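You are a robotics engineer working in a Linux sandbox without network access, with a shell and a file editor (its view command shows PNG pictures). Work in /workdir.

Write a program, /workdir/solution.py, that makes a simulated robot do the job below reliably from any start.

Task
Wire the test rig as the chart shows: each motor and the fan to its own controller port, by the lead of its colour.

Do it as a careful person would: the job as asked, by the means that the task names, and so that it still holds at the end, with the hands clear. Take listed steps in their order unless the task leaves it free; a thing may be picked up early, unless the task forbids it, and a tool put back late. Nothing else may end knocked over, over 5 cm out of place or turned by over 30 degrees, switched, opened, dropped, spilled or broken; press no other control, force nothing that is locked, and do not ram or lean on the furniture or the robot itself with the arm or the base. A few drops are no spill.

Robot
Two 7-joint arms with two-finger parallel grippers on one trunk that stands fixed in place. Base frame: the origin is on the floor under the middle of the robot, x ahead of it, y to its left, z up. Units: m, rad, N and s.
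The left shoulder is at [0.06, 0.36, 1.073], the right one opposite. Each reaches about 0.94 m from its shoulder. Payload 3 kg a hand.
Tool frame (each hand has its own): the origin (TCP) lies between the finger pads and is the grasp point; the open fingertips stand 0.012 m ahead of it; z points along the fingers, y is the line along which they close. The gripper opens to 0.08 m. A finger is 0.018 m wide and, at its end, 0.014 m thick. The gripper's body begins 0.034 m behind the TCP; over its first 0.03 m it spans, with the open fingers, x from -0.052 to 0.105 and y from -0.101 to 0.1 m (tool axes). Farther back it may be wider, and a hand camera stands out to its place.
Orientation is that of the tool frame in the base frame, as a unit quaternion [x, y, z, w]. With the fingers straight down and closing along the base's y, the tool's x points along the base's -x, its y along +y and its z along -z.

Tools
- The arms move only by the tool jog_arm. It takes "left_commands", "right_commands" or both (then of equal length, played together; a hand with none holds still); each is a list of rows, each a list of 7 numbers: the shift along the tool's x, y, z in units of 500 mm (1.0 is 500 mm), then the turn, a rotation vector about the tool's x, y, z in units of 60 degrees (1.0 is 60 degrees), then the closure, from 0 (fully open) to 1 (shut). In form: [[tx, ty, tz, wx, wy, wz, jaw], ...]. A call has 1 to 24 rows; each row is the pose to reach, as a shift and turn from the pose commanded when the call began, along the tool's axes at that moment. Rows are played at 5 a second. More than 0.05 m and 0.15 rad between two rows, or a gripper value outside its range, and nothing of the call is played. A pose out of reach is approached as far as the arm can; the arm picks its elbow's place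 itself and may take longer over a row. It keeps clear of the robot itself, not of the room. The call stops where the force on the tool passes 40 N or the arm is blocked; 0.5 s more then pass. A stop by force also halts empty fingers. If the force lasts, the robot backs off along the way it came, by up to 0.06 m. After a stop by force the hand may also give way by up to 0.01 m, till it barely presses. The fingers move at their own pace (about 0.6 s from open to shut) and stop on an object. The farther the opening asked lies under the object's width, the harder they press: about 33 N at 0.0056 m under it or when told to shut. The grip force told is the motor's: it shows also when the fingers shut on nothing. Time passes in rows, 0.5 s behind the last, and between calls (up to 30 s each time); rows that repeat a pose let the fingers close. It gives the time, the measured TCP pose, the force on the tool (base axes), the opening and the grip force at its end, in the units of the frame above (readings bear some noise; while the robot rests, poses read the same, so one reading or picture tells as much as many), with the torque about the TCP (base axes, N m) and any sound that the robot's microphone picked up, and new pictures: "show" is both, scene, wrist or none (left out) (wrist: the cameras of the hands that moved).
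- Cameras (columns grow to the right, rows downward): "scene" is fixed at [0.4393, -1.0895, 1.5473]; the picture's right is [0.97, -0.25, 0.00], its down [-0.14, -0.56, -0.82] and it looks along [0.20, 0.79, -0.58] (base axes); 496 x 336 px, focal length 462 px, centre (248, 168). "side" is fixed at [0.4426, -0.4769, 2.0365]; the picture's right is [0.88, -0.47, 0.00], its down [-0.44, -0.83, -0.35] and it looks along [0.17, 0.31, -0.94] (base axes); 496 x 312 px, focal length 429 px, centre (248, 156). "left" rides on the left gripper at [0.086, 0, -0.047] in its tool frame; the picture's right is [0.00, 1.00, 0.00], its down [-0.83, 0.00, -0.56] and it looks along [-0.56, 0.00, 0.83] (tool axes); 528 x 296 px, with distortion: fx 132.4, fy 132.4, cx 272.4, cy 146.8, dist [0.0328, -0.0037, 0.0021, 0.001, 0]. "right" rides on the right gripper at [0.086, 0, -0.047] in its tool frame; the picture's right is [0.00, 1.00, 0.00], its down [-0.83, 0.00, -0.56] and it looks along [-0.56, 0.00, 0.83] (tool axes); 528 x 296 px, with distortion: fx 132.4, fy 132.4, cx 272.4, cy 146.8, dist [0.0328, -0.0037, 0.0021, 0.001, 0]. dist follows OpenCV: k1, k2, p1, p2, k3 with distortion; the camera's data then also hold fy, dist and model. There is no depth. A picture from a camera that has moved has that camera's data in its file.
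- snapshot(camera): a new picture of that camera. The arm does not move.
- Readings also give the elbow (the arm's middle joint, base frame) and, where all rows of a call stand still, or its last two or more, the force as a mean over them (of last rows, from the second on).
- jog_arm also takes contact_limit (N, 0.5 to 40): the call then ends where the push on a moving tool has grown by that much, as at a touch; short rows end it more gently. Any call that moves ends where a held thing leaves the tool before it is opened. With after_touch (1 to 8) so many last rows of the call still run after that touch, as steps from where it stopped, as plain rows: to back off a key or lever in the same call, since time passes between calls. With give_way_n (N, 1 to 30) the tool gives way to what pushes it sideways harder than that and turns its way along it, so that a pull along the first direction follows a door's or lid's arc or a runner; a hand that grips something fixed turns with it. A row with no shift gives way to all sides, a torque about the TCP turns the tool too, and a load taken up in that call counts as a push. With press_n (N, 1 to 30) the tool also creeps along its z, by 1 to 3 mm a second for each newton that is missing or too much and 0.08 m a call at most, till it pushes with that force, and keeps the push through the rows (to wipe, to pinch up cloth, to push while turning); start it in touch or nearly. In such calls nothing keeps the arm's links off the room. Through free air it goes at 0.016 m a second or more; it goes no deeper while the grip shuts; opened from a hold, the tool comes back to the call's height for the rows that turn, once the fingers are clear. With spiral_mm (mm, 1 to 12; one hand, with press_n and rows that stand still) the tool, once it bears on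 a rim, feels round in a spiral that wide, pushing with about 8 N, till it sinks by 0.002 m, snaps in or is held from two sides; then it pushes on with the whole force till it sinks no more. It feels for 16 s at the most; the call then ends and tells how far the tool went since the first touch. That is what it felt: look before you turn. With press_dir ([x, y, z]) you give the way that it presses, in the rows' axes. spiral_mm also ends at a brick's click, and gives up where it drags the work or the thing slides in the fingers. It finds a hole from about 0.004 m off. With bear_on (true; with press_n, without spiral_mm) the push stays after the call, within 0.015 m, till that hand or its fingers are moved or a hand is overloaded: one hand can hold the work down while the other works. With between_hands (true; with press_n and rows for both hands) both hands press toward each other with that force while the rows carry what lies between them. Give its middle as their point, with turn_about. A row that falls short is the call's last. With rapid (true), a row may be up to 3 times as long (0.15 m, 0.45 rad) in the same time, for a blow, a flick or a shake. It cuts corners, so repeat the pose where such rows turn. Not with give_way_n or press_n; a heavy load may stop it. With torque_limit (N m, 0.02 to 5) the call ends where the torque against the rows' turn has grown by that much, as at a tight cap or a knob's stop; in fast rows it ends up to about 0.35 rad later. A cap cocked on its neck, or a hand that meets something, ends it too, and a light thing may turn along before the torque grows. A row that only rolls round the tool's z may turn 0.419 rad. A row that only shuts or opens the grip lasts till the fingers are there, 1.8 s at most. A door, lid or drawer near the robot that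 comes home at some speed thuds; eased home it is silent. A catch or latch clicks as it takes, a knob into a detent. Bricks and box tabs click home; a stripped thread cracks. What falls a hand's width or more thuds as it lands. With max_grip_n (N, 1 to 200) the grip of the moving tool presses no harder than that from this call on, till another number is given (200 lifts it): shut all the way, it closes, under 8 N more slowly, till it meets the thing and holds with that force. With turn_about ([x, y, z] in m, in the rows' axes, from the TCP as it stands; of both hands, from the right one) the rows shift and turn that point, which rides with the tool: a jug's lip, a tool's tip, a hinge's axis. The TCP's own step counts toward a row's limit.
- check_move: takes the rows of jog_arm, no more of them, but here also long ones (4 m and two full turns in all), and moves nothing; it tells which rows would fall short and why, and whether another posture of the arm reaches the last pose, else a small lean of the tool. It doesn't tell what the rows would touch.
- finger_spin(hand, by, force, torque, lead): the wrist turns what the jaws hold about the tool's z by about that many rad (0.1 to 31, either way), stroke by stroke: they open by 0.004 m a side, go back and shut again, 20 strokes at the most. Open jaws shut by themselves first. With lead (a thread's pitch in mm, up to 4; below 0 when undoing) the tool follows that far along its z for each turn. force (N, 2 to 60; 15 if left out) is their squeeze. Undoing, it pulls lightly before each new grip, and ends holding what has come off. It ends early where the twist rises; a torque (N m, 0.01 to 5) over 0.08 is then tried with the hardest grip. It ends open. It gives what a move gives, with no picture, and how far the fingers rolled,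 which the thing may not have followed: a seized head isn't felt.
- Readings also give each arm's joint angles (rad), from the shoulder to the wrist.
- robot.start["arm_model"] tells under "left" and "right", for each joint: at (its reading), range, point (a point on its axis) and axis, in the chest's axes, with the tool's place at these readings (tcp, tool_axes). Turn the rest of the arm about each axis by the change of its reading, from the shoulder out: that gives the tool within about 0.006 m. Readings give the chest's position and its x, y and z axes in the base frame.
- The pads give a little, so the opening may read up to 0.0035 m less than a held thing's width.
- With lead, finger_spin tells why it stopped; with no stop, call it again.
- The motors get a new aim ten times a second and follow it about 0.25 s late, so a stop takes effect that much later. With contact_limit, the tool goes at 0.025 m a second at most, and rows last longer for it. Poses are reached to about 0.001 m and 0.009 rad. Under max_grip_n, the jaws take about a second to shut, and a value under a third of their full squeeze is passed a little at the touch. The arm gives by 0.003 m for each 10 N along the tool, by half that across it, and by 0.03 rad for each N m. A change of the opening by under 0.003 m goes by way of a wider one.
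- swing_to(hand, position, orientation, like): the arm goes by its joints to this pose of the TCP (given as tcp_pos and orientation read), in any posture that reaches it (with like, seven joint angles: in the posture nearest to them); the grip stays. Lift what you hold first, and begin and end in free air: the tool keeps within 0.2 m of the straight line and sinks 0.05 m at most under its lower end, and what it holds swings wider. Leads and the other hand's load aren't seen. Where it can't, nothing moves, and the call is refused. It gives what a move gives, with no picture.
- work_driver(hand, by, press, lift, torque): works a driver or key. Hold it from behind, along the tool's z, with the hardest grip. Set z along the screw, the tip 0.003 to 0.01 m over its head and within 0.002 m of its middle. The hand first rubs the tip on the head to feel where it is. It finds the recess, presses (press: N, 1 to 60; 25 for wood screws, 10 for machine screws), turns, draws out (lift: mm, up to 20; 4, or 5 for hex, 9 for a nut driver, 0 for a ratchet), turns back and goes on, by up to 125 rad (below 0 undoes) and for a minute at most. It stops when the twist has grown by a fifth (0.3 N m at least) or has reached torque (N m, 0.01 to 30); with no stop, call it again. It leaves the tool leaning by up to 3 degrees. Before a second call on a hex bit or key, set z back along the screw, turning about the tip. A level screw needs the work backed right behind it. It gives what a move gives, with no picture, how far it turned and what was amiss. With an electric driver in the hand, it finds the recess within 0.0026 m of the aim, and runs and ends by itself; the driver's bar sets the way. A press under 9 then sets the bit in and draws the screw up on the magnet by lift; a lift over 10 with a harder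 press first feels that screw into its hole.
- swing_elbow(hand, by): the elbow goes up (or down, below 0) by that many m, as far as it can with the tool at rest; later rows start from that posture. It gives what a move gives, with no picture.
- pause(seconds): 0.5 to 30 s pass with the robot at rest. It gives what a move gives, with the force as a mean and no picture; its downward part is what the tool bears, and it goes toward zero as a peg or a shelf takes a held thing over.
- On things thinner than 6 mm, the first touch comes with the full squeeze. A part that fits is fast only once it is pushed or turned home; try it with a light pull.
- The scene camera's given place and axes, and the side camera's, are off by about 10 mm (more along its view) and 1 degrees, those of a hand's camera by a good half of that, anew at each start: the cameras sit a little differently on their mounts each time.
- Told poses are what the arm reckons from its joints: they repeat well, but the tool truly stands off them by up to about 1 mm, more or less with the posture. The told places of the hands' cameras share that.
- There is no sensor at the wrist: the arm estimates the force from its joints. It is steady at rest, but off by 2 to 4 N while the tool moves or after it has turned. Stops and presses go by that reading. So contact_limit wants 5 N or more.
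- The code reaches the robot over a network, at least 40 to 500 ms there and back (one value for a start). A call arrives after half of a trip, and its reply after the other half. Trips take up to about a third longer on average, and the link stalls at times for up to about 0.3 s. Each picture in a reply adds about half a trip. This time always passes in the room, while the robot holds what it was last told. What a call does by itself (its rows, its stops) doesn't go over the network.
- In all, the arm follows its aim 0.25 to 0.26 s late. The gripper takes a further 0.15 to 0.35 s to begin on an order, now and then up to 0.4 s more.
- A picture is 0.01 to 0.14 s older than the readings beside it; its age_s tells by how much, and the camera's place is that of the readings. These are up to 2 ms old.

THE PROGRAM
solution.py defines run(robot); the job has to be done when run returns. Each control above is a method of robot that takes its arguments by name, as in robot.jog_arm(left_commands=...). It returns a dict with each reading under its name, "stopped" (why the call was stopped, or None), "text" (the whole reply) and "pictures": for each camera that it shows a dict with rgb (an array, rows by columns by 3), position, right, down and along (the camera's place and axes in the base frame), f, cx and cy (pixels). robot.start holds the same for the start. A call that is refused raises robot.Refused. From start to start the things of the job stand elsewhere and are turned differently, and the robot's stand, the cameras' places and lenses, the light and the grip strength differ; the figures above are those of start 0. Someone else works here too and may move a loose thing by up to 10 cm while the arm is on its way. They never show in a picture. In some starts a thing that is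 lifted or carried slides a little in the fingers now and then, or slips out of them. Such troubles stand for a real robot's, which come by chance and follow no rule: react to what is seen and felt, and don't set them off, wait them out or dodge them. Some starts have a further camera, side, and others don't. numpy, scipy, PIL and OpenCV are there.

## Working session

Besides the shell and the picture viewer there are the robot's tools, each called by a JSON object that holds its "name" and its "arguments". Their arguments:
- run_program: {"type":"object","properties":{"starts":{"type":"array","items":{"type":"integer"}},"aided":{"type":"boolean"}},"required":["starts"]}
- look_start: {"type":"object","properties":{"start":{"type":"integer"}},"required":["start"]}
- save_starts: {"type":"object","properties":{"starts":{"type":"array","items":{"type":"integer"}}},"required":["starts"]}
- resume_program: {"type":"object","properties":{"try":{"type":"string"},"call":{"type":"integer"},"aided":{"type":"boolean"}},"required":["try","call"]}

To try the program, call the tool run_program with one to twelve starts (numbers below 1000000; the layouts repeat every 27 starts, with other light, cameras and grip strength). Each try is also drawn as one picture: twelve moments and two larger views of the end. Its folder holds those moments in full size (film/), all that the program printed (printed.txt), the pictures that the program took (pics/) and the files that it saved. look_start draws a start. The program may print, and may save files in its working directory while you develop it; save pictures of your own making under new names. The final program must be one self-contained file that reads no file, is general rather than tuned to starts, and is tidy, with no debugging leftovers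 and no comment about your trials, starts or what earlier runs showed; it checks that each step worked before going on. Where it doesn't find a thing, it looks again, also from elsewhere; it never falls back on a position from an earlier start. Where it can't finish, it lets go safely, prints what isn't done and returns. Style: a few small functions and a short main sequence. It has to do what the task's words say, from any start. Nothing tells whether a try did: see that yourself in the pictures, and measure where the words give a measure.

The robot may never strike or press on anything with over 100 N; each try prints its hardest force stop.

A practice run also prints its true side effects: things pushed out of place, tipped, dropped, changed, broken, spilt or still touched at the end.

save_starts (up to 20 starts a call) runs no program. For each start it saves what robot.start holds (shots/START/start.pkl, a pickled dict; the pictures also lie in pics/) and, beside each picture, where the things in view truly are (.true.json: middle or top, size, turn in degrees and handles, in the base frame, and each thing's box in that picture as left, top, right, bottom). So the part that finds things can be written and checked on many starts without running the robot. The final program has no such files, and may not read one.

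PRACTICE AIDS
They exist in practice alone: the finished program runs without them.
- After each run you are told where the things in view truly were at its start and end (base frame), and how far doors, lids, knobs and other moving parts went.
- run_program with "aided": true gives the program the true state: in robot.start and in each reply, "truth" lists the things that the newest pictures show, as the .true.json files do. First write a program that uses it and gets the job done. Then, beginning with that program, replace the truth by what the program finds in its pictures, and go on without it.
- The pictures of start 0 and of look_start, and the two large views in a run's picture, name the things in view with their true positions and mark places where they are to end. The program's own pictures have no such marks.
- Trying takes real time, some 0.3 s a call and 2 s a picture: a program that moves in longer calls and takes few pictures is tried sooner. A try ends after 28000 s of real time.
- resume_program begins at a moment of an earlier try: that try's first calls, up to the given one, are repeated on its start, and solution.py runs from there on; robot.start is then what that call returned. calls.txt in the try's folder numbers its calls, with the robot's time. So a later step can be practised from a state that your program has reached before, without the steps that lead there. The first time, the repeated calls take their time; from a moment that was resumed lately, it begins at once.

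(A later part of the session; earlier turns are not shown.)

View /workdir/v/r341_last.png

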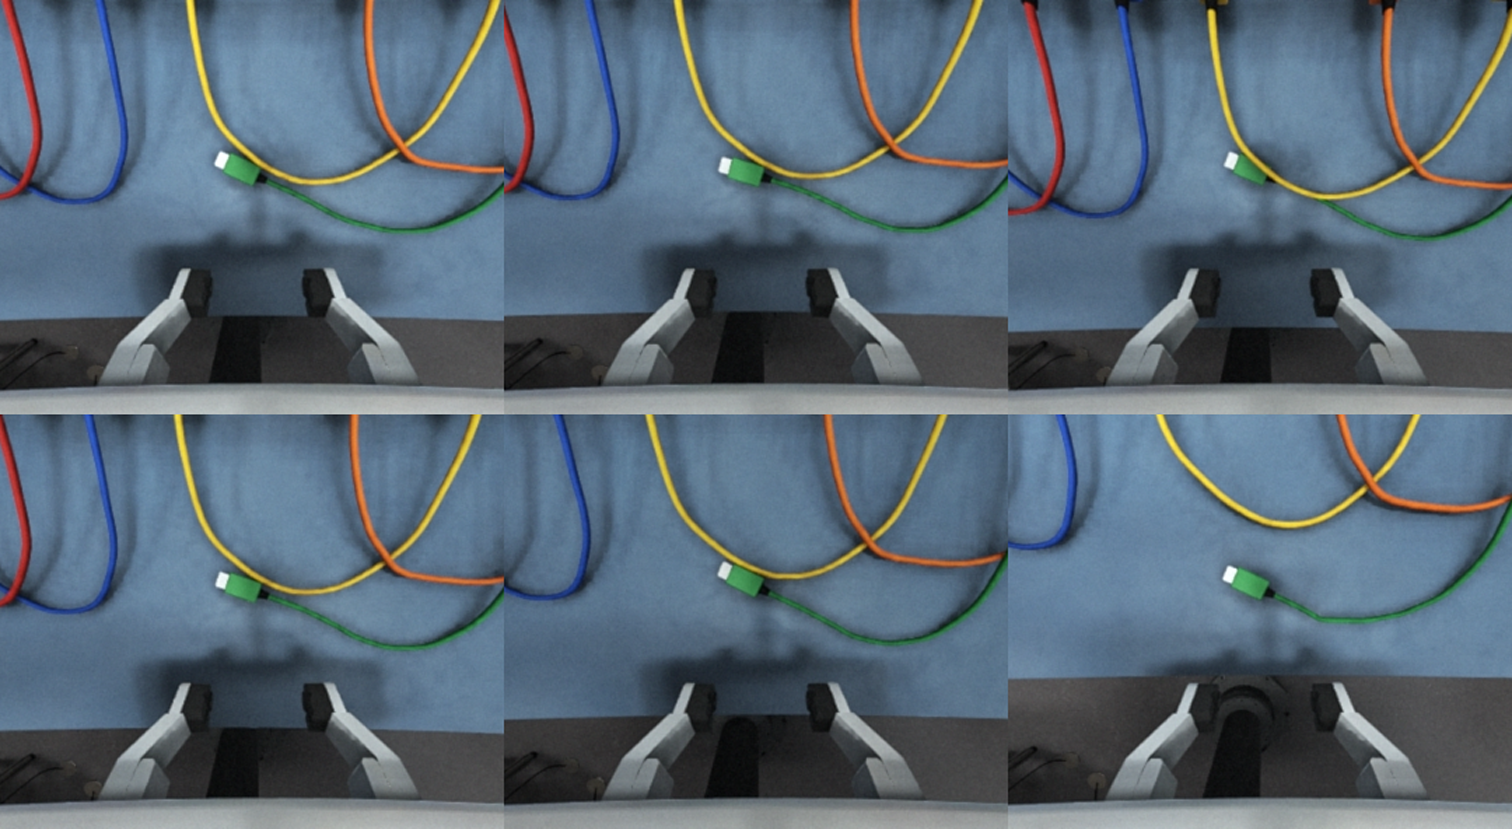

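View /workdir/v/r046_ends.png

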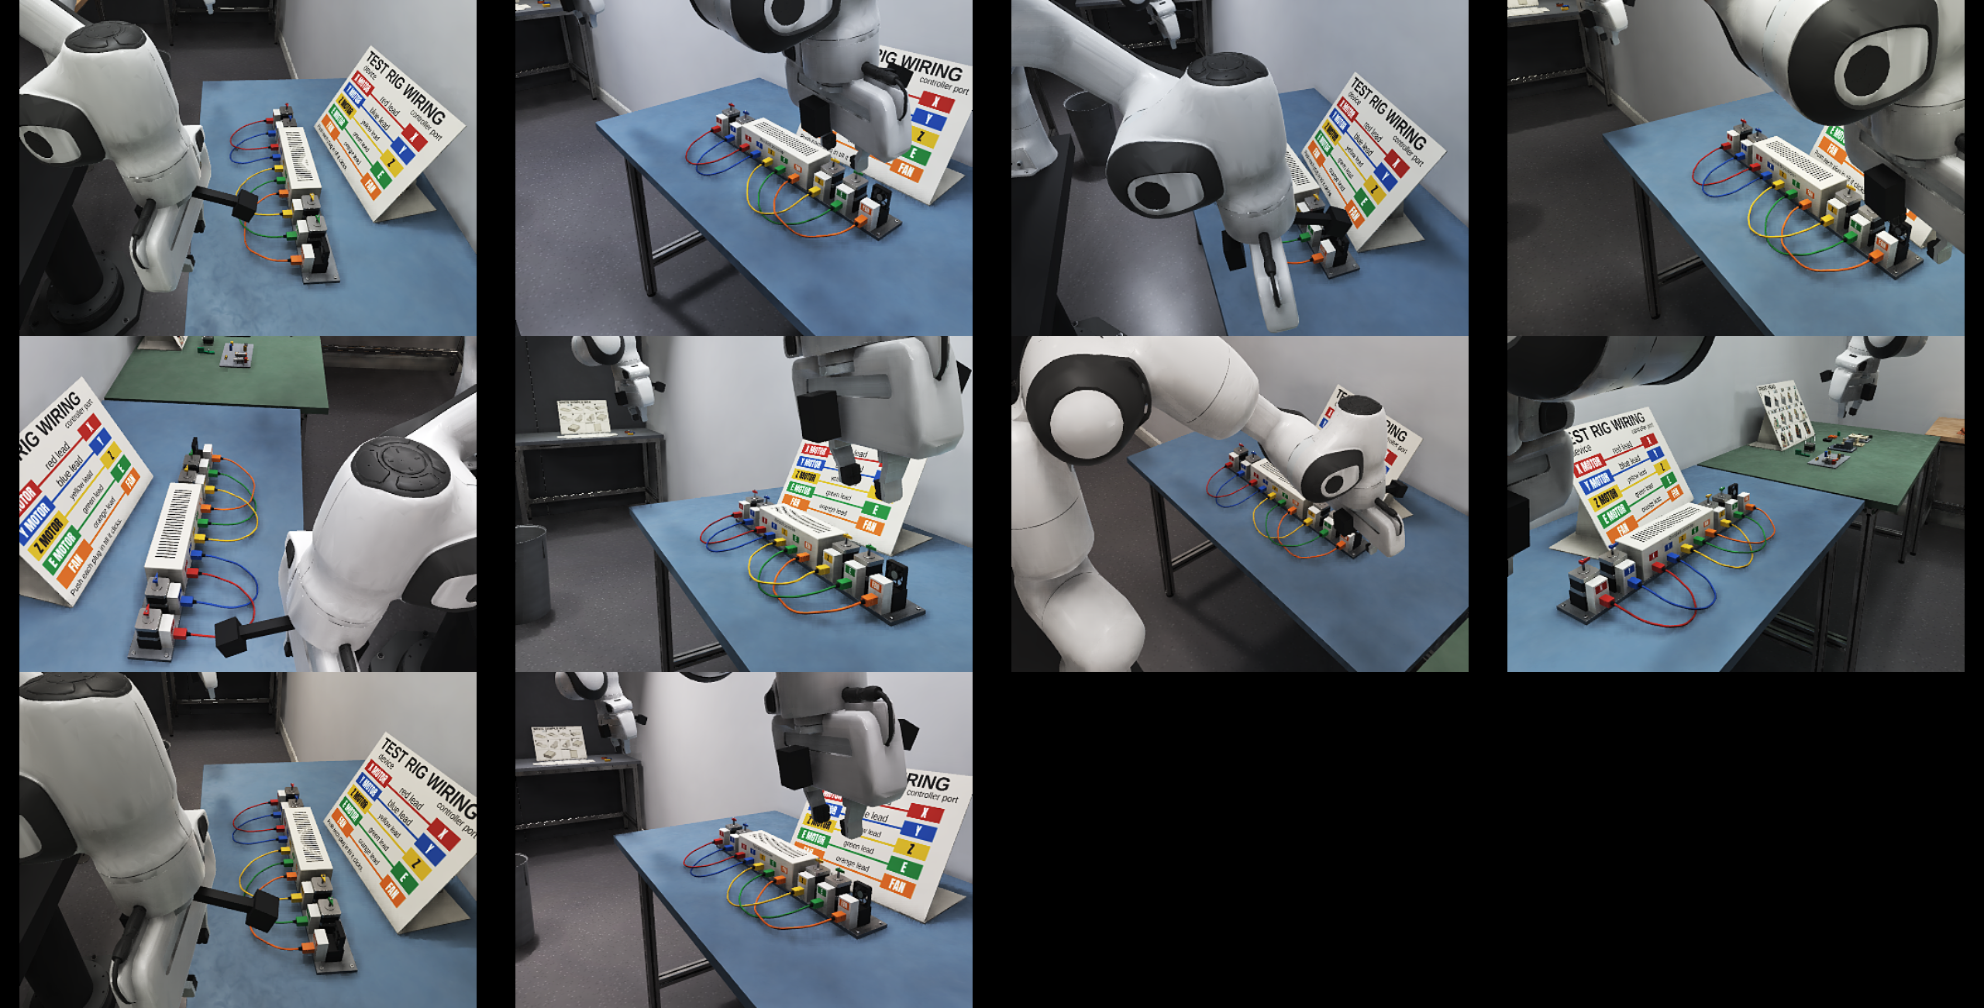

